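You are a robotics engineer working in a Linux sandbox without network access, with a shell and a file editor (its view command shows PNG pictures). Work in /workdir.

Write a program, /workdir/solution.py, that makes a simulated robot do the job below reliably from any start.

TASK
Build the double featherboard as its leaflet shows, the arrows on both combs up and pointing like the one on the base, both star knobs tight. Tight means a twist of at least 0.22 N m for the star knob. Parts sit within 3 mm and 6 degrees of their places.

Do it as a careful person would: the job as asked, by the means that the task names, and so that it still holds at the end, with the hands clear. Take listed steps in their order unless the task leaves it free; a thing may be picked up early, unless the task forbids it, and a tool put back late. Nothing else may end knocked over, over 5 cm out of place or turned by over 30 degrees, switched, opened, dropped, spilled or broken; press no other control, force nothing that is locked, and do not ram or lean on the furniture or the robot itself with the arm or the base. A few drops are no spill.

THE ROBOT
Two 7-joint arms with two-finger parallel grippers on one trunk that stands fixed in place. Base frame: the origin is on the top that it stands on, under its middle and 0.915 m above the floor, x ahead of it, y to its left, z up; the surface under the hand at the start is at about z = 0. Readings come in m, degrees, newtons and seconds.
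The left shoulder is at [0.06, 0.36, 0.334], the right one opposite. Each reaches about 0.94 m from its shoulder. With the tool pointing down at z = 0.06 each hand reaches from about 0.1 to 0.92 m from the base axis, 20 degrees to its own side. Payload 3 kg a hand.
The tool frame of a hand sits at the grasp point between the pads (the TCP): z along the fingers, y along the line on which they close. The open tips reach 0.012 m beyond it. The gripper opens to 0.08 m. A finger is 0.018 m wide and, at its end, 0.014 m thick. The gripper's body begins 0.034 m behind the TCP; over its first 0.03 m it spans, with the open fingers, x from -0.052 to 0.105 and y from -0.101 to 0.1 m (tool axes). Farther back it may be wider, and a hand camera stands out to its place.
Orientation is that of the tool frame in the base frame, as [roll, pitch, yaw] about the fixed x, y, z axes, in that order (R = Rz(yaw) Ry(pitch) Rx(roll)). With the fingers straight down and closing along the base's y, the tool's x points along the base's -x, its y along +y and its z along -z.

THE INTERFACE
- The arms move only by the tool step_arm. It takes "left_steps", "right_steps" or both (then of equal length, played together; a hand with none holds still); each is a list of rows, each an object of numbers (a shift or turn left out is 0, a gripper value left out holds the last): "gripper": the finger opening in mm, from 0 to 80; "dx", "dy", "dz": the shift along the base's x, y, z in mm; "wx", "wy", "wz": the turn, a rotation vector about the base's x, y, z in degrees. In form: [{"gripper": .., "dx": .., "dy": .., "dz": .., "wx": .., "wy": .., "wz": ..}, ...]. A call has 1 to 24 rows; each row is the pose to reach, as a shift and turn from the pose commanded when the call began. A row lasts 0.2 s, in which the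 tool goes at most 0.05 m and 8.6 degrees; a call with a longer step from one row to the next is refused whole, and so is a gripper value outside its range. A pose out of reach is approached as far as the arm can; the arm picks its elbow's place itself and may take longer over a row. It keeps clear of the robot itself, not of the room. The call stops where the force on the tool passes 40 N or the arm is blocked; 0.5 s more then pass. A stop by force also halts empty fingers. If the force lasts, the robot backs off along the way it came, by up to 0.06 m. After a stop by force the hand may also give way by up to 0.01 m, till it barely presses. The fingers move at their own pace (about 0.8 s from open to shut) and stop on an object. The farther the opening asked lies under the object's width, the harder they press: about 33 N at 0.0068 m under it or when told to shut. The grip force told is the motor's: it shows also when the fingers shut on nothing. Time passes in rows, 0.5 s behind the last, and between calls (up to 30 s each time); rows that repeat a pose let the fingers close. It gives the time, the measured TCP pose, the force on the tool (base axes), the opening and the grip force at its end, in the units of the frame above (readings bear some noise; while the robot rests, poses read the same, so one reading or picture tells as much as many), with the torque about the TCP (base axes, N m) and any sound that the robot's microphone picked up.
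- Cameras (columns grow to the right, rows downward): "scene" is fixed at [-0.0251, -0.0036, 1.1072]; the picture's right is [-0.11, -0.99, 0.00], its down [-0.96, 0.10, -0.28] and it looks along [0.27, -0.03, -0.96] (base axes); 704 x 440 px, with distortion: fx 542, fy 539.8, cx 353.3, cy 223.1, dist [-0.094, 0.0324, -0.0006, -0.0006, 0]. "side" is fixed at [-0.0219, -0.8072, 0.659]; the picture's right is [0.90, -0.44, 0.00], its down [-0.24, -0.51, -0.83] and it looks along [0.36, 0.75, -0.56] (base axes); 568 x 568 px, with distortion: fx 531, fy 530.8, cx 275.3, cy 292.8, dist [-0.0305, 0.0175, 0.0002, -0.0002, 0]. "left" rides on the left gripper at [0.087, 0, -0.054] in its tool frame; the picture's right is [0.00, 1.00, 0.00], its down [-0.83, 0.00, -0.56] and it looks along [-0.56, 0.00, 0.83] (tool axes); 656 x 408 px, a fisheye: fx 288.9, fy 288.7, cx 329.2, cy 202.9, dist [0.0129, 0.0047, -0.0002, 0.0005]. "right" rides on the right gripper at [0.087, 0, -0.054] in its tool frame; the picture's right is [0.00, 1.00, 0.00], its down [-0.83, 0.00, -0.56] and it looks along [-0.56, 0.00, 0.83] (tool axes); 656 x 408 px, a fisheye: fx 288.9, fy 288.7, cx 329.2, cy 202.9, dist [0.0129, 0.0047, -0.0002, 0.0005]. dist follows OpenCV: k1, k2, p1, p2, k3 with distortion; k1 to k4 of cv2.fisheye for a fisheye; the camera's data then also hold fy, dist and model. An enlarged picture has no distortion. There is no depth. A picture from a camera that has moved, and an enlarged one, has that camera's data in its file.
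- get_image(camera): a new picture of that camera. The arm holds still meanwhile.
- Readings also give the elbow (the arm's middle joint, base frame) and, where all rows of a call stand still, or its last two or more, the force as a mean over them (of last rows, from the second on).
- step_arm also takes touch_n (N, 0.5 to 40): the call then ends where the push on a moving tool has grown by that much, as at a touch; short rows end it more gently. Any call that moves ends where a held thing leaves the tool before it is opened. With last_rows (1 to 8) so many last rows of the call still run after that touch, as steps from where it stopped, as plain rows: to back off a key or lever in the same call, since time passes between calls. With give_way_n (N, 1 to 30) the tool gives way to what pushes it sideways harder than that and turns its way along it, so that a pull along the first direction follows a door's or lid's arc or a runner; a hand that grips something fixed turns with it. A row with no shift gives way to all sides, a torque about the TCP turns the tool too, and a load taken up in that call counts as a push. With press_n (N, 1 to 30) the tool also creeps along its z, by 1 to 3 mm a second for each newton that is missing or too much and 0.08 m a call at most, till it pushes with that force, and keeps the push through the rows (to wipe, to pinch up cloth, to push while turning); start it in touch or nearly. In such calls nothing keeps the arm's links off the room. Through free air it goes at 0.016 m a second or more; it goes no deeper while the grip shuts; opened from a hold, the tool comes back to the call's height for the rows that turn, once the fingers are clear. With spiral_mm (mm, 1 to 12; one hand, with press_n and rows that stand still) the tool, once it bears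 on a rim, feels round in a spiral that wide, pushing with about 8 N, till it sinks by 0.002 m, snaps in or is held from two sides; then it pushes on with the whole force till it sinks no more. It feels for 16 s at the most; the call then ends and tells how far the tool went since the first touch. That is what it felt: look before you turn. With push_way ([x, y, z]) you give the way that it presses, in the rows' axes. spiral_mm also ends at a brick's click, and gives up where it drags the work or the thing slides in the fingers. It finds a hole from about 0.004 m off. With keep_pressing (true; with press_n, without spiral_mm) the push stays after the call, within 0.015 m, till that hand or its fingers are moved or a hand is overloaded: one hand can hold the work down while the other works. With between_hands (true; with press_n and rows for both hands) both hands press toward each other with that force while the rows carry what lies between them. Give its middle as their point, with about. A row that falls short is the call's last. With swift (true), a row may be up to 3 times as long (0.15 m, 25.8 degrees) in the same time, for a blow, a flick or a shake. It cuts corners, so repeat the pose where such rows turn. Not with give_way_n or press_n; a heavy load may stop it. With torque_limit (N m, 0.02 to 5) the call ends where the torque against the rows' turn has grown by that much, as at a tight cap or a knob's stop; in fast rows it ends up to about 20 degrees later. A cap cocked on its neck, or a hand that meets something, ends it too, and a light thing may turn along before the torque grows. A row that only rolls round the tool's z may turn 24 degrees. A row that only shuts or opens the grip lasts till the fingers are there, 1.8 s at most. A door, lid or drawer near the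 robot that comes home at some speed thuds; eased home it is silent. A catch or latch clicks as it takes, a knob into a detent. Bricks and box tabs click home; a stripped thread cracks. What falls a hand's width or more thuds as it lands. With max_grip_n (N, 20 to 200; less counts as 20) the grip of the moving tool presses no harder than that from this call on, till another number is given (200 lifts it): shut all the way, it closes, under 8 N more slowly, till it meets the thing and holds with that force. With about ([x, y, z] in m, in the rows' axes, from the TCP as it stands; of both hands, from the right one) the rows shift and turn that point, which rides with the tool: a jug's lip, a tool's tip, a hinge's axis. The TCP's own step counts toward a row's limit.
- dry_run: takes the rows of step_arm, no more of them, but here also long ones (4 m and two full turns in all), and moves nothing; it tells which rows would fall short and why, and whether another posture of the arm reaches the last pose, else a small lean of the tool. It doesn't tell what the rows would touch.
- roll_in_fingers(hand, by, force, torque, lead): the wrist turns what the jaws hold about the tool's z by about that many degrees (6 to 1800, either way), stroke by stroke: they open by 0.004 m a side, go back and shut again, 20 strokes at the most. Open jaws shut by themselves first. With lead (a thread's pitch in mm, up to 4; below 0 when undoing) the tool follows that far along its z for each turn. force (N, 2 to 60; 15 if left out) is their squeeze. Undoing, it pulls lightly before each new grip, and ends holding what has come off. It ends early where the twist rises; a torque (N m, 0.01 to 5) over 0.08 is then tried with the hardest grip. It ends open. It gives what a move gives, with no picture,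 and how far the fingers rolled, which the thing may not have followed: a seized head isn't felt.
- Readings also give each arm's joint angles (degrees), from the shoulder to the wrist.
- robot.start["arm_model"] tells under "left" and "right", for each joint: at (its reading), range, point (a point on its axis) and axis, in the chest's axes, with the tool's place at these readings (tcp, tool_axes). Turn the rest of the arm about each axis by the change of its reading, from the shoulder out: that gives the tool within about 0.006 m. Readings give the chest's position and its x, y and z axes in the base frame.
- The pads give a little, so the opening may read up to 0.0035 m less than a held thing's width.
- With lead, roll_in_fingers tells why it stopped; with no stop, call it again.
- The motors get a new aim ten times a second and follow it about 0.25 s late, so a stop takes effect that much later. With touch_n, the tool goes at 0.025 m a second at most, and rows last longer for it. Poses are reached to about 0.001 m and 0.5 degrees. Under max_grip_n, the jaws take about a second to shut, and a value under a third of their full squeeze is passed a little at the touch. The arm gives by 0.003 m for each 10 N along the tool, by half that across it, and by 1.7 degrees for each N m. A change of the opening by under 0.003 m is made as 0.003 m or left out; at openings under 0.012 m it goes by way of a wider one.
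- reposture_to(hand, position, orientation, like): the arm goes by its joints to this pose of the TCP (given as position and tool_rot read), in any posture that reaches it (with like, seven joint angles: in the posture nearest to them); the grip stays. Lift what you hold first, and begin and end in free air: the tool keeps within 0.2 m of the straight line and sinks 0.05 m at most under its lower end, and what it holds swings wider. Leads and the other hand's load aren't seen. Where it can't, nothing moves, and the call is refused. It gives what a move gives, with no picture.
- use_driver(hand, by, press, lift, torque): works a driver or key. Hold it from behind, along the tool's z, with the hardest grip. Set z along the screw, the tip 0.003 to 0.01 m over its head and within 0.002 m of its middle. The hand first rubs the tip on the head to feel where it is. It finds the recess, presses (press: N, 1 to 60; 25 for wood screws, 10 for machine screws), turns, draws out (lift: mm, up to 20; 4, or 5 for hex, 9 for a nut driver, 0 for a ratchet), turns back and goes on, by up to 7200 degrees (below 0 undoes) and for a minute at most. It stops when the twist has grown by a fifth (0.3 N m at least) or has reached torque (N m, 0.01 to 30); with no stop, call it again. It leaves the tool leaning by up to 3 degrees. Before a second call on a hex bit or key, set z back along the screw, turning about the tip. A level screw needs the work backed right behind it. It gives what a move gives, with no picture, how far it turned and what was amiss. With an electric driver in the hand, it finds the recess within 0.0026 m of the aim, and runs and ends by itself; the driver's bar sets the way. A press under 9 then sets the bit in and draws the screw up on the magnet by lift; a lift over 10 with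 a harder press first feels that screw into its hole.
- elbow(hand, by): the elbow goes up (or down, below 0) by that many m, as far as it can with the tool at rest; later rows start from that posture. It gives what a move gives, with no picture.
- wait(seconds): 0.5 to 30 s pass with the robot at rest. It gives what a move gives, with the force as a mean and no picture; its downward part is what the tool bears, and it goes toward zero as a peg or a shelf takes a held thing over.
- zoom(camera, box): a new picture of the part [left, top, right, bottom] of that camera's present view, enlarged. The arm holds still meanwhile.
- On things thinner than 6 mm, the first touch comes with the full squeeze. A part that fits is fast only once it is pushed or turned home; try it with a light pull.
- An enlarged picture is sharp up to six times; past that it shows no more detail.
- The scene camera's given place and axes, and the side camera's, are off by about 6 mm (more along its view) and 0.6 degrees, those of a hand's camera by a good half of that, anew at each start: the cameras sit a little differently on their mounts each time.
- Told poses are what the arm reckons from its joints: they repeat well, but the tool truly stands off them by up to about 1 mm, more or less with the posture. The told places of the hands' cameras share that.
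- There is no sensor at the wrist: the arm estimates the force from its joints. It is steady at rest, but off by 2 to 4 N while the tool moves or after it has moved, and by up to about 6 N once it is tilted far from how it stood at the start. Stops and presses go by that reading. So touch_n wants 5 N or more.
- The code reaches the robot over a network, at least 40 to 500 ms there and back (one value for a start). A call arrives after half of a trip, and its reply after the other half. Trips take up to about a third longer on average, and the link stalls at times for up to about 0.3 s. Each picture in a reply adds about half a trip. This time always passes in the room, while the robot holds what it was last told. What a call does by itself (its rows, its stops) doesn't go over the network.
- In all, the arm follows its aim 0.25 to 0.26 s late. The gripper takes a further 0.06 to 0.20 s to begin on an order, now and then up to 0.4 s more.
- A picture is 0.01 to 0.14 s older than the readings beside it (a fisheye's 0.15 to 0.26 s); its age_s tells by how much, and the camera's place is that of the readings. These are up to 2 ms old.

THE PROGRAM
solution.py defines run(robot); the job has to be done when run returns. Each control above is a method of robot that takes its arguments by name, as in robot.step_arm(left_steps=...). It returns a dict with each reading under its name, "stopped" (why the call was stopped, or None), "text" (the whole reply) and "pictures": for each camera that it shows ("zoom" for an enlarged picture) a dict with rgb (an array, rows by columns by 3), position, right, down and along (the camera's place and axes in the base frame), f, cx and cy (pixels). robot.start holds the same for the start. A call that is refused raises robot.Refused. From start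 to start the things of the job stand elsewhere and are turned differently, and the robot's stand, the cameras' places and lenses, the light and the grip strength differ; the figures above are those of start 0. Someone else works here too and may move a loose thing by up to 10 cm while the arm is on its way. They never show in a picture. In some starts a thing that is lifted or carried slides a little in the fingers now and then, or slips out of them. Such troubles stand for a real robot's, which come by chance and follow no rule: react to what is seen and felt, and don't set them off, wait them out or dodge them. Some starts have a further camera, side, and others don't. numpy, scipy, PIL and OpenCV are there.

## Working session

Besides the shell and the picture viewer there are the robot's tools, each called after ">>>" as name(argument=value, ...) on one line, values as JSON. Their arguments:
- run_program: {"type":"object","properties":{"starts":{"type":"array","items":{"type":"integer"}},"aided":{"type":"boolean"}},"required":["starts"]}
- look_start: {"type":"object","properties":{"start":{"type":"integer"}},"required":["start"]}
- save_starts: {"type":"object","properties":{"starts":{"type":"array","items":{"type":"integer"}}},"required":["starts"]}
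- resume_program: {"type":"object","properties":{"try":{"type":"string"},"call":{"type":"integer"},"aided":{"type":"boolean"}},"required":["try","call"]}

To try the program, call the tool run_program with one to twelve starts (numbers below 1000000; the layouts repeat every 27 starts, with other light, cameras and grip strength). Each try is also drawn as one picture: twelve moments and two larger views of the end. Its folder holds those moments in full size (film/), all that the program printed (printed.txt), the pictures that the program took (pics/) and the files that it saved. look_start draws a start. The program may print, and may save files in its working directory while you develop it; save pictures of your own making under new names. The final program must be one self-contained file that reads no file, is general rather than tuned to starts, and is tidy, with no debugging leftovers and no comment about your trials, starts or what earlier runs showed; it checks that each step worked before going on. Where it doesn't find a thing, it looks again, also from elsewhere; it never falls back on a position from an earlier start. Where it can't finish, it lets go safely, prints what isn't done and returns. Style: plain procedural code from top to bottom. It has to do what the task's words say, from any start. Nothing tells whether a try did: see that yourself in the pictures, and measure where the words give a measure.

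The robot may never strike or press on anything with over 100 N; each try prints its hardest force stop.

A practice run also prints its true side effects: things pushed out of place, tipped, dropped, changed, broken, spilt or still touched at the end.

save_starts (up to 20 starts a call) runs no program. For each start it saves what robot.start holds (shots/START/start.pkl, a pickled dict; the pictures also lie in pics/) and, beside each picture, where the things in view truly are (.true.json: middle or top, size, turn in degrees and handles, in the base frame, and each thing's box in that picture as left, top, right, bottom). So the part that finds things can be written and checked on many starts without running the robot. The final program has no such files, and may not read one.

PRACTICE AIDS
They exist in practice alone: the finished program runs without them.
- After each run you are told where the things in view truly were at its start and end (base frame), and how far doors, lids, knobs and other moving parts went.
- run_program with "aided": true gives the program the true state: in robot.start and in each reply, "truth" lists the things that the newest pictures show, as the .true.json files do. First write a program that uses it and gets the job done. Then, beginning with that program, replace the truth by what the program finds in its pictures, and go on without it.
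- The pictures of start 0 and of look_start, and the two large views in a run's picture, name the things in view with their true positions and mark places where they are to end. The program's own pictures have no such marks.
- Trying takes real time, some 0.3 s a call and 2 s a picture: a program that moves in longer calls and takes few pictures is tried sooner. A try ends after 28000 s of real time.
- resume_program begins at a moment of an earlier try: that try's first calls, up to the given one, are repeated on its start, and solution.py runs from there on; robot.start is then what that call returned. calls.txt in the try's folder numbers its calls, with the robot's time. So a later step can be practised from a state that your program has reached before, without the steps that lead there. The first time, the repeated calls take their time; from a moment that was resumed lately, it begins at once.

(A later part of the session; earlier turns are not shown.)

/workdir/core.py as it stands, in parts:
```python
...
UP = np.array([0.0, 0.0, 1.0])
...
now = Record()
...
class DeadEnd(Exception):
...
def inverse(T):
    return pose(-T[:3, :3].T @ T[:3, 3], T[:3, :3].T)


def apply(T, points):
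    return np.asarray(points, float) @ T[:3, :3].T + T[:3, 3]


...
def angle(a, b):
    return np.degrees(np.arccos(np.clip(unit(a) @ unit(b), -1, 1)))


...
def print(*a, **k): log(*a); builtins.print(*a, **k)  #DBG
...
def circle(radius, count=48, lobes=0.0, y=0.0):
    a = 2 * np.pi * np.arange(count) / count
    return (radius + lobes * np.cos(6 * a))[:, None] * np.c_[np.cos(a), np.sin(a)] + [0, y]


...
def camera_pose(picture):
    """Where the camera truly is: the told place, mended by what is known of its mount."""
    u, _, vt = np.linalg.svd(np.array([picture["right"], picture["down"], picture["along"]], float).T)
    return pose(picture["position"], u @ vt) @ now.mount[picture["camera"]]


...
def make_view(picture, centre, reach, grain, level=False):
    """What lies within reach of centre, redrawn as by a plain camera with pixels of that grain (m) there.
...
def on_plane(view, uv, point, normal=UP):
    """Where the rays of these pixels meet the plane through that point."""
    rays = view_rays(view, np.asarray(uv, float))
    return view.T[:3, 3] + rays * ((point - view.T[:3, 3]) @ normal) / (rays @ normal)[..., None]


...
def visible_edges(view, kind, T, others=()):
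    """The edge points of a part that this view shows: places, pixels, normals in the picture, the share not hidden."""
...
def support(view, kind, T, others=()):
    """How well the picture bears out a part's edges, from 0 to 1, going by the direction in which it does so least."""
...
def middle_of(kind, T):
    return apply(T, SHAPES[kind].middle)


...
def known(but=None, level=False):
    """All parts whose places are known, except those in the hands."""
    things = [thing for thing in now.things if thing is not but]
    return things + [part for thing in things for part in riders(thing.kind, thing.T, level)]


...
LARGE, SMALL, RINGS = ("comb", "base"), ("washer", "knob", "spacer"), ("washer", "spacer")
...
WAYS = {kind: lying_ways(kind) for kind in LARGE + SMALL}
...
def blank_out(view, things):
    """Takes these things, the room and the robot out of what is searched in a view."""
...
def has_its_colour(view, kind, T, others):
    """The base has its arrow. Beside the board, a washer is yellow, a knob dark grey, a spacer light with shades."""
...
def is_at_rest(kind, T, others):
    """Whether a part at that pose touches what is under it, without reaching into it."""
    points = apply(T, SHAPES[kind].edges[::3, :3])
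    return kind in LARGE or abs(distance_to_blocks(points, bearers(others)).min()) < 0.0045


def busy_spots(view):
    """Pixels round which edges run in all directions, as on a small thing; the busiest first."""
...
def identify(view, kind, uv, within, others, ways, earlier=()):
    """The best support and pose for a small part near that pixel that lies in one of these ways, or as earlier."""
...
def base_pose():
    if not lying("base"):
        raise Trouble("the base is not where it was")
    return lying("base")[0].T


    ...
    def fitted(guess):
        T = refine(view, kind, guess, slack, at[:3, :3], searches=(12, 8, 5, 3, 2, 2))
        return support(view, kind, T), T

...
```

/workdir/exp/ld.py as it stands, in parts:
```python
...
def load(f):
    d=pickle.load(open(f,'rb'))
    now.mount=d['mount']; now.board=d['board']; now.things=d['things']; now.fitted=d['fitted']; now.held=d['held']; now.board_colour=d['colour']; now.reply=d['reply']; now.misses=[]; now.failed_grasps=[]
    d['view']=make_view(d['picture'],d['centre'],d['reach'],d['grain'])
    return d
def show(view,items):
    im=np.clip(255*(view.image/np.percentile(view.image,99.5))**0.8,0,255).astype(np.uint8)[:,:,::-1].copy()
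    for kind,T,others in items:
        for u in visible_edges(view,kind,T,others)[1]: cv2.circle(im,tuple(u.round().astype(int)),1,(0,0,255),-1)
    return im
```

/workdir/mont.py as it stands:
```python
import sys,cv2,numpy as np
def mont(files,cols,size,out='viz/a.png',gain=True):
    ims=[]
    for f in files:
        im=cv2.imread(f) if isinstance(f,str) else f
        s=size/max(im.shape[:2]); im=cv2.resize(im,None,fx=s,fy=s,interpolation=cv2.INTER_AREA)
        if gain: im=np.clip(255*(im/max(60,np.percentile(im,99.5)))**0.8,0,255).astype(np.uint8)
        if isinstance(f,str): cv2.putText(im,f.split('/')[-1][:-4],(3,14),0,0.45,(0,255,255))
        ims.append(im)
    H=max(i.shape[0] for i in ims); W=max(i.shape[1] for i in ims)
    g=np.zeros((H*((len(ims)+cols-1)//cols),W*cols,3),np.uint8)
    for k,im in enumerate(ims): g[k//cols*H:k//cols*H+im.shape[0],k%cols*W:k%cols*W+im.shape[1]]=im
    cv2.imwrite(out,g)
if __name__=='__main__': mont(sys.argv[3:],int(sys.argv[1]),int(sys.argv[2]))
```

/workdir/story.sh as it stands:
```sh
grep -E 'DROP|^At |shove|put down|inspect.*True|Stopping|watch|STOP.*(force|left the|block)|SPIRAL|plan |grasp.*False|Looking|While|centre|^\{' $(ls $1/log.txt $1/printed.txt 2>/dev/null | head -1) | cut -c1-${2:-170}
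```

>>> run_program(starts=[159,160,161,162,163,164,165,166])

```text
start 159: the program ran to its end; ended at 1278 s after 684 calls; force stops 0; side effects: none; picture: runs/040_start159/film.png
truly, at the start (base frame, m): maple featherboard comb middle [0.285, 0.234, 0.027], turned -90.0 degrees; aluminium spacer middle [0.192, -0.107, 0.01], turned 74.0 degrees; brass washer middle [0.27, -0.235, 0.021], turned 180.0 degrees; maple featherboard comb middle [0.415, 0.234, 0.027], turned -90.0 degrees; aluminium spacer middle [0.456, -0.117, 0.022], turned 13.0 degrees; brass washer middle [0.36, -0.235, 0.021], turned 180.0 degrees; star knob middle [0.207, -0.264, 0.024], turned 12.0 degrees; star knob middle [0.229, -0.17, 0.024], turned -164.0 degrees; featherboard leaflet middle [0.631, 0.24, 0.133], turned -90.0 degrees; trivet leaflet middle [0.631, -0.2, 0.133], turned -90.0 degrees; ear defenders middle [0.58, -0.516, 0.041], turned -90.0 degrees; blue kit board middle [0.36, 0.0, 0.01], turned -90.0 degrees; fixings box latch middle [0.464, -0.691, 0.141], turned to 0.0 degrees (shut 0.0, open 100.0); featherboard base middle [0.287, 0.0, 0.051], turned -90.0 degrees; steel bench weight middle [0.32, -0.641, 0.101], turned -90.0 degrees; dowel box lid middle [0.32, -0.641, 0.068], turned -96.0 degrees
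truly, at the end (base frame, m): maple featherboard comb middle [0.328, -0.004, 0.035], turned -92.0 degrees; aluminium spacer middle [0.311, -0.048, 0.052], turned 42.0 degrees; brass washer middle [0.314, 0.042, 0.077], turned 151.0 degrees; maple featherboard comb middle [0.327, -0.005, 0.069], turned -96.0 degrees; aluminium spacer middle [0.315, 0.043, 0.052], turned 54.0 degrees; brass washer middle [0.311, -0.046, 0.077], turned 175.0 degrees; star knob middle [0.311, -0.047, 0.09], turned 98.0 degrees; star knob middle [0.315, 0.043, 0.09], turned -65.0 degrees; fixings box latch middle [0.464, -0.691, 0.141], turned to 0.0 degrees (shut 0.0, open 100.0); steel bench weight middle [0.32, -0.641, 0.101], turned -90.0 degrees; ear defenders middle [0.58, -0.516, 0.041], turned -90.0 degrees; dowel box lid middle [0.32, -0.641, 0.068], turned -96.0 degrees; featherboard leaflet middle [0.631, 0.24, 0.133], turned -90.0 degrees; trivet leaflet middle [0.631, -0.2, 0.133], turned -90.0 degrees; dowel box middle [0.32, -0.641, 0.03], turned -96.0 degrees
truly, parts that move: fixings box latch turns from 0 (shut) to 100 (open) degrees: 0 at the start, 0 to 0 on the way, 0 at the end
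{np.str_('lower comb'): [(0.041, 0.003)], np.str_('second spacer'): [(0.02, 0.006)], np.str_('first washer'): [(-0.017, 0.001)], np.str_('second knob'): [(0.011, 0.018)]} False
At the lower comb: dropped on purpose
At the lower comb: no hand can take the comb at [0.348 0.003 0.012], so it was pushed
At the second spacer: dropped on purpose
At the first washer: dropped on purpose
At the first washer: the right hand got no proper hold of a washer
At the second knob: dropped on purpose
The featherboard is built and both knobs are tight.

start 160: the program ran to its end; ended at 1418 s after 810 calls; force stops 0; side effects: none; picture: runs/040_start160/film.png
truly, at the start (base frame, m): maple featherboard comb middle [0.235, 0.284, 0.027], turned -90.0 degrees; aluminium spacer middle [0.144, -0.121, 0.01], turned 168.0 degrees; brass washer middle [0.22, -0.185, 0.021], turned 180.0 degrees; maple featherboard comb middle [0.365, 0.284, 0.027], turned -90.0 degrees; aluminium spacer middle [0.441, -0.083, 0.022], turned -3.0 degrees; brass washer middle [0.31, -0.185, 0.021], turned 180.0 degrees; star knob middle [0.282, -0.399, 0.012], turned 141.0 degrees; star knob middle [0.391, -0.201, 0.024], turned -29.0 degrees; trivet leaflet middle [0.581, -0.15, 0.133], turned -90.0 degrees; ear defenders middle [0.53, -0.466, 0.041], turned -90.0 degrees; featherboard leaflet middle [0.581, 0.29, 0.133], turned -90.0 degrees; blue kit board middle [0.31, 0.05, 0.01], turned -90.0 degrees; fixings box latch middle [0.414, -0.641, 0.141], turned to 0.0 degrees (shut 0.0, open 100.0); featherboard base middle [0.237, 0.05, 0.051], turned -90.0 degrees; steel bench weight middle [0.27, -0.591, 0.101], turned -90.0 degrees
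truly, at the end (base frame, m): maple featherboard comb middle [0.275, 0.049, 0.035], turned -91.0 degrees; aluminium spacer middle [0.258, 0.006, 0.052], turned 167.0 degrees; brass washer middle [0.26, 0.096, 0.077], turned -152.0 degrees; maple featherboard comb middle [0.274, 0.049, 0.069], turned -93.0 degrees; aluminium spacer middle [0.26, 0.096, 0.052], turned 130.0 degrees; brass washer middle [0.258, 0.006, 0.077], turned 142.0 degrees; star knob middle [0.26, 0.096, 0.09], turned -161.0 degrees; star knob middle [0.259, 0.006, 0.09], turned 125.0 degrees; fixings box latch middle [0.414, -0.641, 0.141], turned to 0.0 degrees (shut 0.0, open 100.0); ear defenders middle [0.53, -0.466, 0.041], turned -90.0 degrees; featherboard leaflet middle [0.581, 0.29, 0.133], turned -90.0 degrees; steel bench weight middle [0.27, -0.591, 0.101], turned -90.0 degrees; dowel box lid middle [0.27, -0.591, 0.068], turned -96.0 degrees; hinge middle [0.48, -0.695, 0.093], turned -90.0 degrees; dowel box middle [0.27, -0.591, 0.03], turned -96.0 degrees; trivet leaflet middle [0.581, -0.15, 0.133], turned -90.0 degrees
truly, parts that move: fixings box latch turns from 0 (shut) to 100 (open) degrees: 0 at the start, 0 to 0 on the way, 0 at the end
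{np.str_('lower comb'): [(0.004, -0.011)], np.str_('first spacer'): [(-0.017, 0.007)], np.str_('second washer'): [(-0.003, -0.009)], np.str_('second knob'): [(0.01, -0.006)]} False
At the lower comb: dropped on purpose
At the first spacer: dropped on purpose
At the second washer: dropped on purpose
At the second knob: the knob is not where it was
At the second knob: dropped on purpose
The featherboard is built and both knobs are tight.

start 161: the program ran to its end; ended at 1134 s after 681 calls; force stops 0; side effects: none; picture: runs/040_start161/film.png
truly, at the start (base frame, m): maple featherboard comb middle [0.285, 0.234, 0.027], turned -90.0 degrees; aluminium spacer middle [0.401, -0.092, 0.022], turned 145.0 degrees; brass washer middle [0.27, -0.235, 0.021], turned -180.0 degrees; maple featherboard comb middle [0.415, 0.234, 0.027], turned -90.0 degrees; aluminium spacer middle [0.484, 0.095, 0.022], turned -78.0 degrees; brass washer middle [0.36, -0.235, 0.021], turned -180.0 degrees; star knob middle [0.458, -0.2, 0.024], turned 5.0 degrees; star knob middle [0.194, -0.174, 0.012], turned -80.0 degrees; featherboard leaflet middle [0.631, 0.24, 0.133], turned -90.0 degrees; trivet leaflet middle [0.631, -0.2, 0.133], turned -90.0 degrees; ear defenders middle [0.58, -0.516, 0.041], turned -90.0 degrees; blue kit board middle [0.36, 0.0, 0.01], turned -90.0 degrees
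truly, at the end (base frame, m): maple featherboard comb middle [0.325, -0.001, 0.035], turned -90.0 degrees; aluminium spacer middle [0.311, 0.045, 0.052], turned 133.0 degrees; brass washer middle [0.311, -0.045, 0.077], turned -44.0 degrees; maple featherboard comb middle [0.327, -0.001, 0.069], turned -91.0 degrees; aluminium spacer middle [0.311, -0.045, 0.052], turned 74.0 degrees; brass washer middle [0.311, 0.045, 0.077], turned 167.0 degrees; star knob middle [0.311, 0.045, 0.09], turned -161.0 degrees; star knob middle [0.311, -0.045, 0.09], turned -14.0 degrees; fixings box latch middle [0.464, -0.691, 0.141], turned to 0.0 degrees (shut 0.0, open 100.0); steel bench weight middle [0.32, -0.641, 0.101], turned -90.0 degrees; ear defenders middle [0.58, -0.516, 0.041], turned -90.0 degrees; dowel box lid middle [0.32, -0.641, 0.068], turned -96.0 degrees; featherboard leaflet middle [0.631, 0.24, 0.133], turned -90.0 degrees; trivet leaflet middle [0.631, -0.2, 0.133], turned -90.0 degrees; dowel box middle [0.32, -0.641, 0.03], turned -96.0 degrees
truly, parts that move: fixings box latch turns from 0 (shut) to 100 (open) degrees: 0 at the start, 0 to 0 on the way, 0 at the end
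{np.str_('upper comb'): [(-0.012, -0.005)], np.str_('first spacer'): [(0.018, 0.007)], np.str_('first washer'): [(0.023, 0.009)], np.str_('second knob'): [(0.027, -0.014)]} False
At the first spacer: dropped on purpose
At the second spacer: a spacer slipped out of the left hand
At the upper comb: a comb slipped out of the right hand
At the upper comb: no hand can take the comb at [ 0.37  -0.001  0.013], so it was pushed
At the first washer: dropped on purpose
At the second knob: dropped on purpose
The featherboard is built and both knobs are tight.

start 162: the program ran to its end; ended at 1500 s after 791 calls; force stops 0; side effects: none; picture: runs/040_start162/film.png
truly, at the start (base frame, m): maple featherboard comb middle [0.285, 0.234, 0.027], turned -90.0 degrees; aluminium spacer middle [0.45, -0.34, 0.022], turned -113.0 degrees; brass washer middle [0.27, -0.235, 0.021], turned 180.0 degrees; maple featherboard comb middle [0.415, 0.234, 0.027], turned -90.0 degrees; aluminium spacer middle [0.311, -0.369, 0.022], turned -108.0 degrees; brass washer middle [0.36, -0.235, 0.021], turned 180.0 degrees; star knob middle [0.211, -0.208, 0.024], turned -163.0 degrees; star knob middle [0.367, -0.086, 0.024], turned 94.0 degrees; steel bench weight middle [0.32, -0.641, 0.101], turned -90.0 degrees; dowel box lid middle [0.32, -0.641, 0.068], turned -96.0 degrees; trivet leaflet middle [0.631, -0.2, 0.133], turned -90.0 degrees; fixings box latch middle [0.464, -0.691, 0.141], turned to 0.0 degrees (shut 0.0, open 100.0); ear defenders middle [0.58, -0.516, 0.041], turned -90.0 degrees; dowel box middle [0.32, -0.641, 0.03], turned -96.0 degrees; blue kit board middle [0.36, 0.0, 0.01], turned -90.0 degrees; featherboard base middle [0.287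, 0.0, 0.051], turned -90.0 degrees
truly, at the end (base frame, m): maple featherboard comb middle [0.324, -0.001, 0.035], turned -90.0 degrees; aluminium spacer middle [0.31, -0.044, 0.052], turned -1.0 degrees; brass washer middle [0.329, 0.039, 0.075], turned -15.0 degrees; maple featherboard comb middle [0.325, 0.0, 0.068], turned -90.0 degrees; aluminium spacer middle [0.31, 0.045, 0.052], turned -106.0 degrees; brass washer middle [0.31, 0.045, 0.081], turned 165.0 degrees; star knob middle [0.211, -0.208, 0.024], turned -163.0 degrees; star knob middle [0.41, -0.161, 0.024], turned 90.0 degrees; fixings box latch middle [0.464, -0.691, 0.141], turned to 0.0 degrees (shut 0.0, open 100.0); steel bench weight middle [0.32, -0.641, 0.101], turned -90.0 degrees; ear defenders middle [0.58, -0.516, 0.041], turned -90.0 degrees; dowel box lid middle [0.32, -0.641, 0.068], turned -96.0 degrees; featherboard leaflet middle [0.638, 0.24, 0.133], turned -91.0 degrees; trivet leaflet middle [0.631, -0.2, 0.133], turned -90.0 degrees; dowel box middle [0.32, -0.641, 0.03], turned -96.0 degrees
truly, parts that move: fixings box latch turns from 0 (shut) to 100 (open) degrees: 0 at the start, 0 to 0 on the way, 0 at the end
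{np.str_('upper comb'): [(0.025, -0.015)], np.str_('first spacer'): [(0.024, 0.014)], np.str_('first washer'): [(0.021, -0.006)], np.str_('second knob'): [(0.007, 0.009)]} False
At the lower comb: a comb slipped out of the right hand
At the lower comb: the left hand got no proper hold of a comb
At the lower comb: a comb slipped out of the right hand
At the lower comb: the comb cannot be fitted as it sits in the hand
At the first spacer: dropped on purpose
At the upper comb: a comb slipped out of the right hand
At the upper comb: no hand can take the comb at [ 0.382 -0.006  0.012], so it was pushed
At the upper comb: a comb slipped out of the right hand
At the upper comb: no hand can take the comb at [ 0.365 -0.003  0.012], so it was pushed
At the first washer: dropped on purpose
Stopping: no washer is to be found
Not done: the second washer is not fitted, the first knob is not fitted, the second knob is not fitted, the first knob is not tight, the second knob is not tight

start 163: the program ran to its end; ended at 1653 s after 867 calls; force stops 0; side effects: none; picture: runs/040_start163/film.png
truly, at the start (base frame, m): maple featherboard comb middle [0.285, 0.234, 0.027], turned -90.0 degrees; aluminium spacer middle [0.211, -0.323, 0.022], turned -127.0 degrees; brass washer middle [0.27, -0.235, 0.021], turned -180.0 degrees; maple featherboard comb middle [0.415, 0.234, 0.027], turned -90.0 degrees; aluminium spacer middle [0.463, -0.011, 0.022], turned 173.0 degrees; brass washer middle [0.36, -0.235, 0.021], turned -180.0 degrees; star knob middle [0.364, -0.393, 0.012], turned 167.0 degrees; star knob middle [0.453, -0.073, 0.024], turned -97.0 degrees; featherboard leaflet middle [0.631, 0.24, 0.133], turned -90.0 degrees; trivet leaflet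 middle [0.631, -0.2, 0.133], turned -90.0 degrees; ear defenders middle [0.58, -0.516, 0.041], turned -90.0 degrees; blue kit board middle [0.36, 0.0, 0.01], turned -90.0 degrees; featherboard base middle [0.287, 0.0, 0.051], turned -90.0 degrees
truly, at the end (base frame, m): maple featherboard comb middle [0.324, -0.003, 0.035], turned -91.0 degrees; aluminium spacer middle [0.308, -0.047, 0.052], turned -52.0 degrees; brass washer middle [0.31, 0.043, 0.077], turned 162.0 degrees; maple featherboard comb middle [0.325, -0.003, 0.069], turned -93.0 degrees; aluminium spacer middle [0.31, 0.043, 0.052], turned 72.0 degrees; brass washer middle [0.309, -0.046, 0.077], turned -117.0 degrees; star knob middle [0.309, -0.047, 0.09], turned 176.0 degrees; star knob middle [0.311, 0.043, 0.09], turned -163.0 degrees; fixings box latch middle [0.464, -0.691, 0.141], turned to 0.0 degrees (shut 0.0, open 100.0); steel bench weight middle [0.32, -0.641, 0.101], turned -90.0 degrees; ear defenders middle [0.58, -0.516, 0.041], turned -90.0 degrees; dowel box lid middle [0.32, -0.641, 0.068], turned -96.0 degrees; featherboard leaflet middle [0.631, 0.24, 0.133], turned -90.0 degrees; trivet leaflet middle [0.631, -0.2, 0.133], turned -90.0 degrees; dowel box middle [0.32, -0.641, 0.03], turned -96.0 degrees
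truly, parts that move: fixings box latch turns from 0 (shut) to 100 (open) degrees: 0 at the start, 0 to 0 on the way, 0 at the end
{np.str_('upper comb'): [(-0.008, -0.018)], np.str_('second spacer'): [(0.013, 0.01)], np.str_('first washer'): [(0.003, -0.003)], np.str_('second knob'): [(0.028, -0.006)]} False
At the second spacer: dropped on purpose
At the second spacer: the spacer is not where it was
At the second spacer: the spacer is not where it was
At the second spacer: the spacer is not where it was
At the upper comb: dropped on purpose
At the upper comb: the upper comb is not seen to sit in its place
At the upper comb: the comb can neither be taken nor pushed clear
At the upper comb: the comb can neither be taken nor pushed clear
At the first washer: dropped on purpose
At the first knob: the right hand got no proper hold of a knob
At the second knob: dropped on purpose
The featherboard is built and both knobs are tight.

start 164: the program ran to its end; ended at 1621 s after 848 calls; force stops 0; side effects: none; picture: runs/040_start164/film.png
truly, at the start (base frame, m): maple featherboard comb middle [0.285, 0.234, 0.027], turned -90.0 degrees; aluminium spacer middle [0.488, 0.09, 0.022], turned -10.0 degrees; brass washer middle [0.27, -0.235, 0.021], turned 180.0 degrees; maple featherboard comb middle [0.415, 0.234, 0.027], turned -90.0 degrees; aluminium spacer middle [0.379, 0.124, 0.022], turned 119.0 degrees; brass washer middle [0.36, -0.235, 0.021], turned 180.0 degrees; star knob middle [0.304, -0.286, 0.024], turned -104.0 degrees; star knob middle [0.419, -0.235, 0.024], turned -52.0 degrees; featherboard leaflet middle [0.631, 0.24, 0.133], turned -90.0 degrees; trivet leaflet middle [0.631, -0.2, 0.133], turned -90.0 degrees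; ear defenders middle [0.58, -0.516, 0.041], turned -90.0 degrees; blue kit board middle [0.36, 0.0, 0.01], turned -90.0 degrees; fixings box latch middle [0.464, -0.691, 0.141], turned to 0.0 degrees (shut 0.0, open 100.0)
truly, at the end (base frame, m): maple featherboard comb middle [0.324, -0.002, 0.035], turned -90.0 degrees; aluminium spacer middle [0.31, -0.046, 0.052], turned 45.0 degrees; brass washer middle [0.311, 0.044, 0.077], turned 78.0 degrees; maple featherboard comb middle [0.326, -0.002, 0.069], turned -92.0 degrees; aluminium spacer middle [0.311, 0.044, 0.052], turned 180.0 degrees; brass washer middle [0.31, -0.045, 0.077], turned -63.0 degrees; star knob middle [0.311, -0.046, 0.09], turned -132.0 degrees; star knob middle [0.311, 0.044, 0.09], turned 105.0 degrees; fixings box latch middle [0.464, -0.691, 0.141], turned to 0.0 degrees (shut 0.0, open 100.0); steel bench weight middle [0.32, -0.641, 0.101], turned -90.0 degrees; ear defenders middle [0.58, -0.516, 0.041], turned -90.0 degrees; dowel box lid middle [0.32, -0.641, 0.068], turned -96.0 degrees; featherboard leaflet middle [0.631, 0.24, 0.133], turned -90.0 degrees; trivet leaflet middle [0.631, -0.2, 0.133], turned -90.0 degrees; dowel box middle [0.32, -0.641, 0.03], turned -96.0 degrees; hinge middle [0.53, -0.745, 0.093], turned -90.0 degrees
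truly, parts that move: fixings box latch turns from 0 (shut) to 100 (open) degrees: 0 at the start, 0 to 0 on the way, 0 at the end
{np.str_('upper comb'): [(0.017, 0.005)], np.str_('second spacer'): [(0.005, 0.003)], np.str_('first washer'): [(-0.0, -0.015)], np.str_('second knob'): [(0.027, 0.019)]} False
At the second spacer: a spacer slipped out of the left hand
At the second spacer: dropped on purpose
At the upper comb: a comb slipped out of the left hand
At the upper comb: a comb slipped out of the left hand
At the upper comb: dropped on purpose
At the upper comb: no hand can take the comb at [ 0.416 -0.     0.025], so it was pushed
At the first washer: dropped on purpose
At the second knob: a knob slipped out of the right hand
At the second knob: dropped on purpose
The featherboard is built and both knobs are tight.

start 165: the program ran to its end; ended at 1188 s after 696 calls; force stops 0; side effects: none; picture: runs/040_start165/film.png
truly, at the start (base frame, m): maple featherboard comb middle [0.235, 0.284, 0.027], turned -90.0 degrees; aluminium spacer middle [0.169, 0.116, 0.022], turned -87.0 degrees; brass washer middle [0.22, -0.185, 0.021], turned 180.0 degrees; maple featherboard comb middle [0.365, 0.284, 0.027], turned -90.0 degrees; aluminium spacer middle [0.332, -0.081, 0.022], turned 117.0 degrees; brass washer middle [0.31, -0.185, 0.021], turned 180.0 degrees; star knob middle [0.266, -0.37, 0.018], turned 76.0 degrees; star knob middle [0.384, -0.023, 0.024], turned -150.0 degrees; ear defenders middle [0.53, -0.466, 0.041], turned -90.0 degrees; featherboard leaflet middle [0.581, 0.29, 0.133], turned -90.0 degrees; fixings box latch middle [0.414, -0.641, 0.141], turned to 0.0 degrees (shut 0.0, open 100.0); trivet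 leaflet middle [0.581, -0.15, 0.133], turned -90.0 degrees; steel bench weight middle [0.27, -0.591, 0.101], turned -90.0 degrees; hinge middle [0.48, -0.695, 0.093], turned -90.0 degrees; dowel box lid middle [0.27, -0.591, 0.068], turned -96.0 degrees; dowel box middle [0.27, -0.591, 0.03], turned -96.0 degrees
truly, at the end (base frame, m): maple featherboard comb middle [0.275, 0.048, 0.035], turned -90.0 degrees; aluminium spacer middle [0.26, 0.005, 0.052], turned 132.0 degrees; brass washer middle [0.26, 0.005, 0.077], turned -92.0 degrees; maple featherboard comb middle [0.276, 0.048, 0.069], turned -91.0 degrees; aluminium spacer middle [0.26, 0.094, 0.052], turned 102.0 degrees; brass washer middle [0.26, 0.094, 0.077], turned -13.0 degrees; star knob middle [0.26, 0.005, 0.09], turned 106.0 degrees; star knob middle [0.26, 0.095, 0.09], turned 83.0 degrees; fixings box latch middle [0.414, -0.641, 0.141], turned to 0.0 degrees (shut 0.0, open 100.0); ear defenders middle [0.53, -0.466, 0.041], turned -90.0 degrees; featherboard leaflet middle [0.581, 0.29, 0.133], turned -90.0 degrees; steel bench weight middle [0.27, -0.591, 0.101], turned -90.0 degrees; dowel box lid middle [0.27, -0.591, 0.068], turned -96.0 degrees; hinge middle [0.48, -0.695, 0.093], turned -90.0 degrees; dowel box middle [0.27, -0.591, 0.03], turned -96.0 degrees; trivet leaflet middle [0.581, -0.15, 0.133], turned -90.0 degrees
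truly, parts that move: fixings box latch turns from 0 (shut) to 100 (open) degrees: 0 at the start, 0 to 0 on the way, 0 at the end
{np.str_('lower comb'): [(0.064, 0.007)], np.str_('second spacer'): [(0.004, 0.001)], np.str_('first washer'): [(-0.025, 0.009)], np.str_('first knob'): [(-0.018, 0.012)]} False
At the lower comb: dropped on purpose
At the second spacer: dropped on purpose
At the first washer: dropped on purpose
At the first knob: dropped on purpose
The featherboard is built and both knobs are tight.

start 166: the program ran to its end; ended at 1268 s after 736 calls; force stops 0; side effects: none; picture: runs/040_start166/film.png
truly, at the start (base frame, m): maple featherboard comb middle [0.235, 0.334, 0.027], turned -90.0 degrees; aluminium spacer middle [0.338, 0.028, 0.022], turned 109.0 degrees; brass washer middle [0.22, -0.135, 0.021], turned 180.0 degrees; maple featherboard comb middle [0.365, 0.334, 0.027], turned -90.0 degrees; aluminium spacer middle [0.332, 0.082, 0.022], turned -38.0 degrees; brass washer middle [0.31, -0.135, 0.021], turned 180.0 degrees; star knob middle [0.372, -0.037, 0.024], turned 39.0 degrees; star knob middle [0.184, -0.055, 0.024], turned -38.0 degrees; featherboard leaflet middle [0.584, 0.341, 0.133], turned -91.0 degrees; trivet leaflet middle [0.581, -0.1, 0.133], turned -90.0 degrees; blue kit board middle [0.31, 0.1, 0.01], turned -90.0 degrees
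truly, at the end (base frame, m): maple featherboard comb middle [0.275, 0.099, 0.035], turned -90.0 degrees; aluminium spacer middle [0.26, 0.054, 0.052], turned 47.0 degrees; brass washer middle [0.26, 0.144, 0.077], turned -2.0 degrees; maple featherboard comb middle [0.276, 0.098, 0.069], turned -92.0 degrees; aluminium spacer middle [0.26, 0.144, 0.052], turned -142.0 degrees; brass washer middle [0.26, 0.055, 0.077], turned 19.0 degrees; star knob middle [0.261, 0.054, 0.09], turned 44.0 degrees; star knob middle [0.261, 0.144, 0.09], turned 142.0 degrees; fixings box latch middle [0.414, -0.591, 0.141], turned to 0.0 degrees (shut 0.0, open 100.0); steel bench weight middle [0.27, -0.541, 0.101], turned -90.0 degrees; featherboard leaflet middle [0.584, 0.341, 0.133], turned -91.0 degrees; ear defenders middle [0.53, -0.416, 0.041], turned -90.0 degrees; dowel box lid middle [0.27, -0.541, 0.068], turned -96.0 degrees; hinge middle [0.48, -0.645, 0.093], turned -90.0 degrees; fixings box lid middle [0.48, -0.741, 0.15], turned -90.0 degrees; dowel box middle [0.27, -0.541, 0.03], turned -96.0 degrees
truly, parts that move: fixings box latch turns from 0 (shut) to 100 (open) degrees: 0 at the start, 0 to 0 on the way, 0 at the end
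{np.str_('lower comb'): [(0.027, 0.011)], np.str_('second spacer'): [(0.017, 0.016)], np.str_('second washer'): [(0.005, -0.003)], np.str_('first knob'): [(-0.029, -0.001)]} False
At the lower comb: dropped on purpose
At the second spacer: dropped on purpose
At the second washer: dropped on purpose
At the first knob: dropped on purpose
At the first knob: the knob is not where it was
The featherboard is built and both knobs are tight.
```

```bash
cd /workdir; grep -h -o -E 'a [a-z]+ slipped' runs/03[4-9]*/log.txt runs/04*/log.txt | sort | uniq -c; sh story.sh runs/040_start162 200 | tail -32; grep -E 'on top|inspect' runs/040_start162/log.txt | tail -22 | cut -c1-220
```

```text
     13 a comb slipped
      2 a knob slipped
      5 a spacer slipped
      2 a washer slipped
[332] plan left comb plan_fitting lean 0 yaw -45 cost 14 150
[370] centre [-1.3 -0.5 15.7] 0.8679534478466429
[377] centre [-0.4 -0.4 15.7] 0.3095324465834207
[382] inspect left lower comb 0.79 True off [-0.4 -0.8 -0.3] tilt 0.4 yaw 0.4
[382] plan right spacer plan_fitting lean 0 yaw -45 cost 1 97
[410] DROP first spacer 0.024 0.014
At the first spacer: dropped on purpose
[430] plan left spacer plan_fitting lean 1 yaw -15 cost 7 312
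[477] inspect left first spacer 0.67 True off [-0.3196  0.4098 -0.2356] tilt 0.2 yaw -0.0
[477] plan right spacer plan_setting_down lean 28 yaw -180 cost 86 286
[502] put down right spacer tilt 14 at [0.4355 0.08   0.0243] lean 48
[519] plan left spacer plan_fitting lean 4 yaw -77 cost 0 108
[562] inspect left second spacer 0.61 True off [ 0.0249  0.6716 -0.1183] tilt 0.0 yaw 0.0
[562] plan left comb plan_handover lean 10 yaw -270 cost 20 268
[617] STOP step_arm stopped in row 3 (right hand): the held thing left the tool; the commanded pose is now the measured one
At the upper comb: a comb slipped out of the right hand
[639] shove left comb [-0.0002 -0.04    0.0001] lean 0 at [0.3969 0.0925 0.0259]
At the upper comb: no hand can take the comb at [ 0.382 -0.006  0.012], so it was pushed
[690] plan right comb plan_fitting lean 0 yaw -269 cost 70 115
[713] STOP step_arm stopped in row 4 (right hand): the held thing left the tool; the commanded pose is now the measured one
At the upper comb: a comb slipped out of the right hand
[740] shove left comb [ 0.0001 -0.04    0.    ] lean 0 at [0.3796 0.095  0.0252]
At the upper comb: no hand can take the comb at [ 0.365 -0.003  0.012], so it was pushed
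[798] plan right comb plan_fitting lean 0 yaw -270 cost 77 132
[835] centre [-1.2  0.7 50.4] -0.2639422705565932
[841] inspect right upper comb 0.69 True off [-0.1 -0.1  3.7] tilt 16.2 yaw -0.2
[841] plan left washer plan_fitting lean 0 yaw -165 cost 20 247
[874] DROP first washer 0.021 -0.006
At the first washer: dropped on purpose
[1150] plan right washer plan_fitting lean 0 yaw 15 cost 23 218
[1215] inspect right first washer 0.31 True off [2.9 0.8 1.2] tilt 6.3 yaw 0.0
Stopping: no washer is to be found
[690] inspect right upper comb 0.10 False off [-1.1 -0.1  0.3] tilt 0.9 yaw -0.5
[690] on top right [('base', [288, 0, 28], 0, 0.66), ('comb', [397, -45, 19], 0, 0.79)]
[740] inspect left upper comb 0.11 False off [-0.6  0.   4.5] tilt 21.2 yaw 0.2
[740] on top left [('base', [286, -1, 29], 0, 0.55), ('comb', [380, -3, 19], 1, 0.71)]
[798] inspect left upper comb 0.09 False off [-0.5 -0.1  4.2] tilt 19.8 yaw 0.5
[798] on top left [('base', [286, 0, 29], 0, 0.66), ('comb', [383, -43, 19], 0, 0.79)]
[841] inspect right upper comb 0.69 True off [-0.1 -0.1  3.7] tilt 16.2 yaw -0.2
[895] inspect left first washer 0.16 False off [-2.7 -1.1 -0. ] tilt 0.2 yaw -0.0
[895] on top left [('base', [286, 0, 28], 0, 0.6)]
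[964] inspect right first washer 0.12 False off [-1.   1.1  2. ] tilt 12.0 yaw -0.0
[964] on top right [('base', [288, 0, 28], 0, 0.59)]
[1006] inspect right first washer 0.12 False off [3.6 0.  1.9] tilt 12.0 yaw -0.0
[1006] on top right [('base', [288, 1, 28], 0, 0.6)]
[1102] inspect left first washer 0.16 False off [-0.4  0.   1. ] tilt 6.0 yaw 0.0
[1102] on top left [('base', [288, 2, 28], 0, 0.63)]
[1215] inspect right first washer 0.31 True off [2.9 0.8 1.2] tilt 6.3 yaw 0.0
[1286] inspect right second washer 0.22 False off [-0.9  0.6  2. ] tilt 12.1 yaw -0.0
[1286] on top right [('base', [288, -1, 28], 0, 0.6)]
[1326] inspect right second washer 0.17 False off [ 1.  -2.3  1.9] tilt 12.0 yaw -0.0
[1326] on top right [('base', [288, 1, 28], 0, 0.58)]
[1417] inspect left second washer 0.12 False off [ 4.6 -0.3  2.7] tilt 17.0 yaw -0.1
[1417] on top left [('base', [288, 2, 28], 0, 0.58)]
```

```bash
cd /workdir; ls runs/040_start162/*.jpg | tail -32; python3 mont.py 4 470 $(ls runs/040_start162/v*_{895,964,1006,1102,1215,1286,1326,1417}_base.jpg)
```

```text
runs/040_start162/v073_835_held.jpg
runs/040_start162/v074_841_base.jpg
runs/040_start162/v075_841_inspect.jpg
runs/040_start162/v076_851_hover.jpg
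runs/040_start162/v077_871_base.jpg
runs/040_start162/v078_871_held.jpg
runs/040_start162/v079_895_base.jpg
runs/040_start162/v080_895_inspect.jpg
runs/040_start162/v081_895_inspect.jpg
runs/040_start162/v082_964_base.jpg
runs/040_start162/v083_964_inspect.jpg
runs/040_start162/v084_964_inspect.jpg
runs/040_start162/v085_1006_base.jpg
runs/040_start162/v086_1006_inspect.jpg
runs/040_start162/v087_1006_inspect.jpg
runs/040_start162/v088_1102_base.jpg
runs/040_start162/v089_1102_inspect.jpg
runs/040_start162/v090_1102_inspect.jpg
runs/040_start162/v091_1186_hover.jpg
runs/040_start162/v092_1201_base.jpg
runs/040_start162/v093_1201_held.jpg
runs/040_start162/v094_1215_base.jpg
runs/040_start162/v095_1215_inspect.jpg
runs/040_start162/v096_1286_base.jpg
runs/040_start162/v097_1286_inspect.jpg
runs/040_start162/v098_1286_inspect.jpg
runs/040_start162/v099_1326_base.jpg
runs/040_start162/v100_1326_inspect.jpg
runs/040_start162/v101_1326_inspect.jpg
runs/040_start162/v102_1417_base.jpg
runs/040_start162/v103_1417_inspect.jpg
runs/040_start162/v104_1417_inspect.jpg
```

View /workdir/viz/a.png

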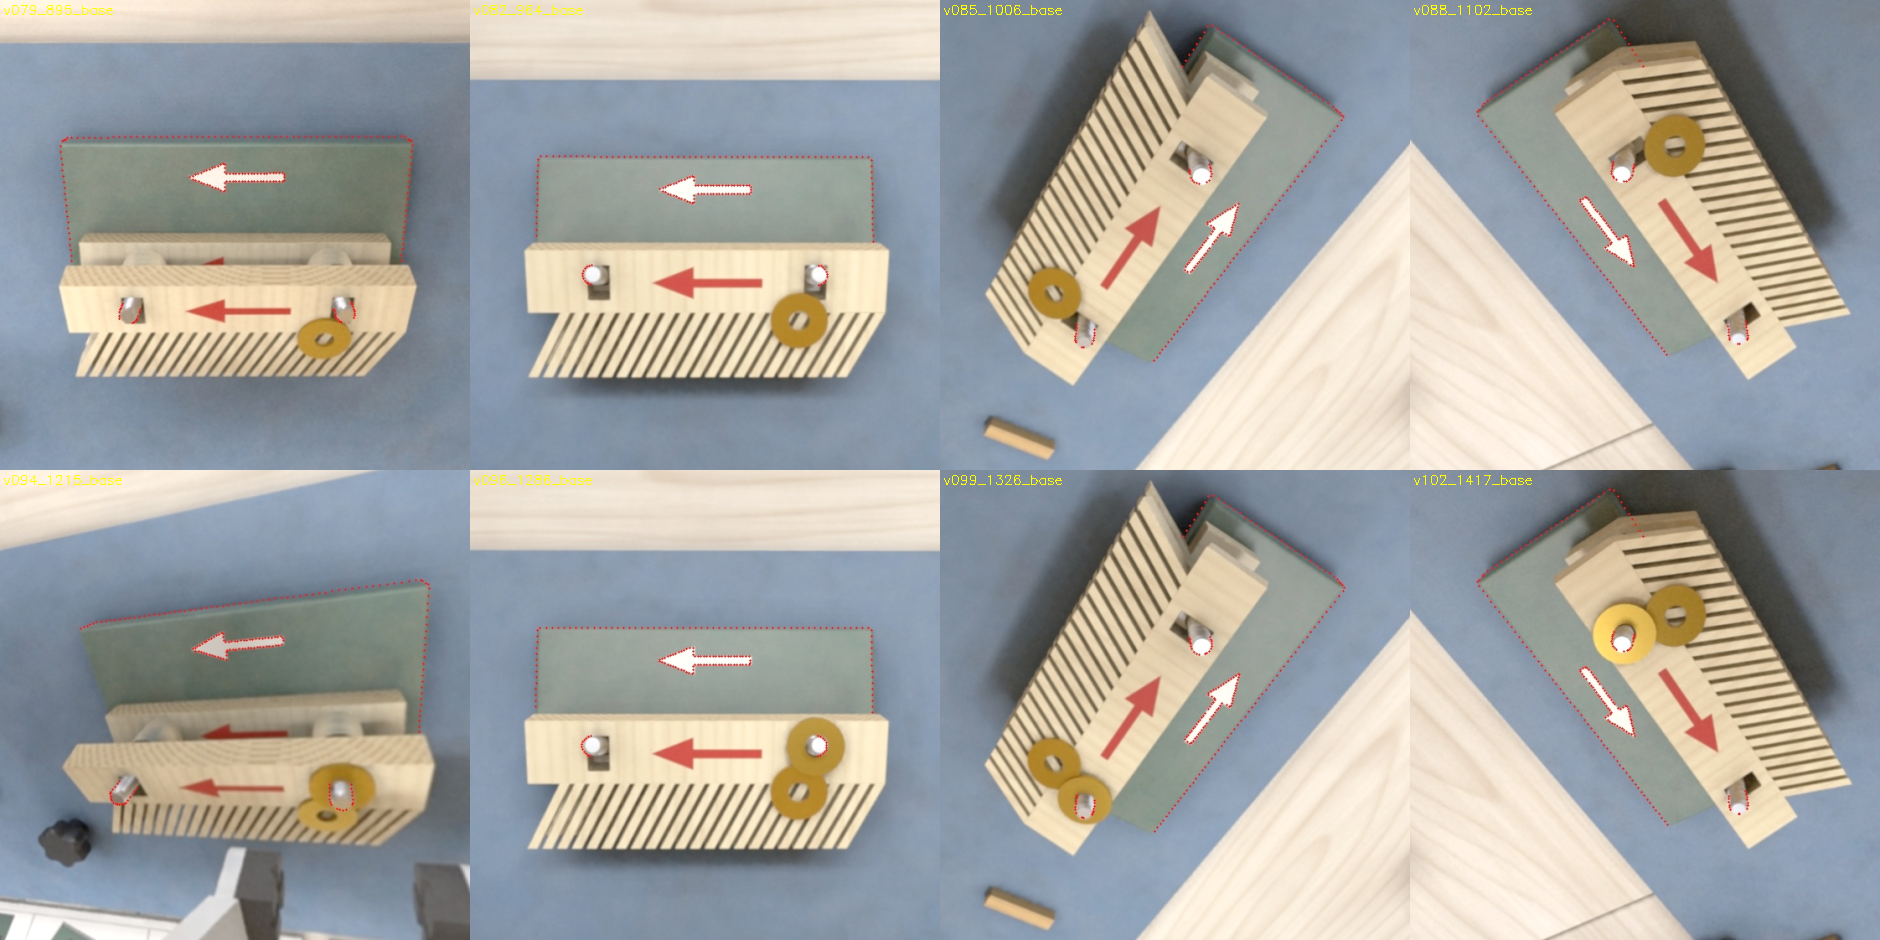

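```bash
cd /workdir; cat exp/ld.py; ls exp; grep -n "find_small" exp/*.py | head
```

```text
import sys,pickle,glob,numpy as np,cv2
sys.path.insert(0,'/workdir')
import core
from core import *
np.set_printoptions(precision=2,suppress=True,linewidth=200)
def load(f):
    d=pickle.load(open(f,'rb'))
    now.mount=d['mount']; now.board=d['board']; now.things=d['things']; now.fitted=d['fitted']; now.held=d['held']; now.board_colour=d['colour']; now.reply=d['reply']; now.misses=[]; now.failed_grasps=[]
    d['view']=make_view(d['picture'],d['centre'],d['reach'],d['grain'])
    return d
def show(view,items):
    im=np.clip(255*(view.image/np.percentile(view.image,99.5))**0.8,0,255).astype(np.uint8)[:,:,::-1].copy()
    for kind,T,others in items:
        for u in visible_edges(view,kind,T,others)[1]: cv2.circle(im,tuple(u.round().astype(int)),1,(0,0,255),-1)
    return im
_x.py
b1.py
b2.py
b3.py
b4.py
bd.py
bd2.py
c1.py
c2.py
c3.py
collect1.py
combstat.py
common.py
drops.py
e1.py
fake.py
fing.py
fing2.py
fing3.py
fing4.py
fing5.py
g1.py
h1.py
h1a.txt
h1b.txt
h2.py
h3.py
k1.py
k2.py
k2.txt
k3.py
k4.py
k5.py
ld.py
log.txt
lv.py
p1.py
p1.sh
p1a.txt
p1a_old.txt
p1b.txt
p1b_old.txt
p2.py
phys1.py
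phys2.py
phys2lib.py
rows.pkl
rows0.pkl
rows1.pkl
s1.py
s2.py
s3.py
s4.py
s5.py
s6.py
s7.py
s7.txt
sub.py
sv.py
t1.py
t128.py
t2.py
tidy1.py
trueup.py
w1.py
w2.py
exp/_x.py:117:        find_small(view_of(hand, target, 0.13), target, 0.1, thorough=True, on_top=True)
exp/k2.py:8:    t=time.time(); find_small(view,target,0.1,True,True)
```

```bash
cd /workdir/exp; cat k2.py; cat > o1.py <<'E'
from ld import *
import time
fs=sys.argv[1:]
ims=[]
for f in fs:
    d=load(f); B=base_pose(); target=apply(B,[0,0,0.064])
    pic=d['picture']; dist=np.linalg.norm(target-camera_pose(pic)[:3,3])
    view=make_view(pic,target,0.13,max(0.13/280,dist/800))
    print(f, {k:round(angle(p.T[:3,2],UP),1) for k,p in now.fitted.items()})
    blank_out(view,[t for t in known() if t.kind in SMALL])
    im=show(view,[])
    for uv in busy_spots(view):
        cv2.circle(im,tuple(int(x) for x in uv),5,(255,0,0),2)
        if np.abs(on_plane(view,uv,target)-target)[:2].max()>0.1: continue
        m,T=identify(view,'washer',uv,0.025,known(),WAYS['washer'][1])
        print('  ',uv,round(m,2),1000*apply(inverse(B),middle_of('washer',T)),round(angle(T[:3,2],UP)),'sup',round(support(view,'washer',T,known()),2),'rest',is_at_rest('washer',T,known()),'col',has_its_colour(view,'washer',T,known()))
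        for u in visible_edges(view,'washer',T,known())[1]: cv2.circle(im,tuple(u.round().astype(int)),1,(0,0,255),-1)
    ims.append(cv2.resize(im,(600,600)))
cv2.imwrite('/workdir/viz/a.png',np.hstack(ims))
E
export OMP_NUM_THREADS=1 OPENBLAS_NUM_THREADS=1; python3 o1.py ../runs/040_start162/v{079,082,088}*.pkl
```

```text
from ld import *
import time
for f in ['v075_1166','v079_1211','v083_1266','v087_1314','v090_1409','v094_1472','v097_1572','v100_1611','v103_1697']:
    d=load(f'/workdir/runs/035_start72/{f}_base.pkl')
    now.things=[t for t in now.things if t.kind=='base']; now.things[0].T=d['items'][0][1]
    target=apply(base_pose(),[0,0,0.066])
    view=make_view(d['picture'],target,0.13,max(0.13/280,np.linalg.norm(target-camera_pose(d['picture'])[:3,3])/800))
    t=time.time(); find_small(view,target,0.1,True,True)
    print(f,[(t.kind,(1000*middle_of(t.kind,t.T)).round().astype(int).tolist(),round(angle(t.T[:3,2],UP)),round(float(t.merit),2)) for t in now.things[1:]],round(time.time()-t,1))
../runs/040_start162/v079_895_base.pkl {'lower comb': np.float64(0.3), 'first spacer': np.float64(0.0), 'second spacer': np.float64(0.0), 'upper comb': np.float64(16.2)}
   [266 295] 0.0 [-17.    15.52  73.26] 43 sup 0.11 rest True col False
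   [136 244] 0.0 [-12.49 -61.47  34.95] 24 sup 0.22 rest True col False
   [433 252] 0.0 [ 9.56 77.03 29.78] 0 sup 0.0 rest True col False
   [265 163] 0.0 [-51.72   7.24  21.93] 26 sup 0.11 rest True col False
   [117 151] 0.0 [-44.44 -76.38   0.98] 0 sup 0.0 rest True col False
   [442 144] 0.0 [-45.56  77.41   1.01] 0 sup 0.0 rest True col False
../runs/040_start162/v082_964_base.pkl {'lower comb': np.float64(0.3), 'first spacer': np.float64(0.0), 'second spacer': np.float64(0.0), 'upper comb': np.float64(16.2)}
   [275 293] 0.0 [-5.05  9.93 71.88] 41 sup 0.14 rest True col False
   [197 375] 0.0 [ 46.76 -47.81   6.09] 25 sup 0.08 rest True col False
   [326 372] 0.0 [23.45 47.24  6.25] 25 sup 0.0 rest True col True
   [430 259] 0.0 [-5.38 77.3  21.93] 25 sup 0.0 rest False col False
   [132 258] 0.0 [ -5.4  -76.63  16.98] 0 sup 0.0 rest True col False
   [419 182] 0.0 [-51.66  76.78   1.43] 0 sup 0.0 rest True col False
   [143 181] 0.0 [-51.22 -75.63   1.23] 0 sup 0.0 rest True col False
   [264 201] 0.0 [-29.38   5.08  21.98] 24 sup 0.03 rest True col False
../runs/040_start162/v088_1102_base.pkl {'lower comb': np.float64(0.3), 'first spacer': np.float64(0.0), 'second spacer': np.float64(0.0), 'upper comb': np.float64(15.9)}
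   [292 263] 0.0 [-4.43 11.75 70.66] 38 sup 0.14 rest True col False
   [391 249] 0.0 [ 29.85 -62.15   6.06] 25 sup 0.0 rest True col False
   [333 169] 0.0 [32.68  3.02 34.56] 25 sup 0.0 rest True col False
   [330 366] 0.0 [  3.39 -58.71  69.22] 16 sup 0.16 rest True col False
   [233 444] 0.0 [-118.88 -147.97   -6.02] 25 sup 0.13 rest True col False
   [182 166] 0.0 [-8.56 58.46 34.84] 25 sup 0.0 rest True col False
   [206 112] 0.0 [11.18 47.48 16.98] 0 sup 0.0 rest True col False
   [112 174] 0.0 [-90.5   78.52   6.15] 25 sup 0.04 rest True col False
```

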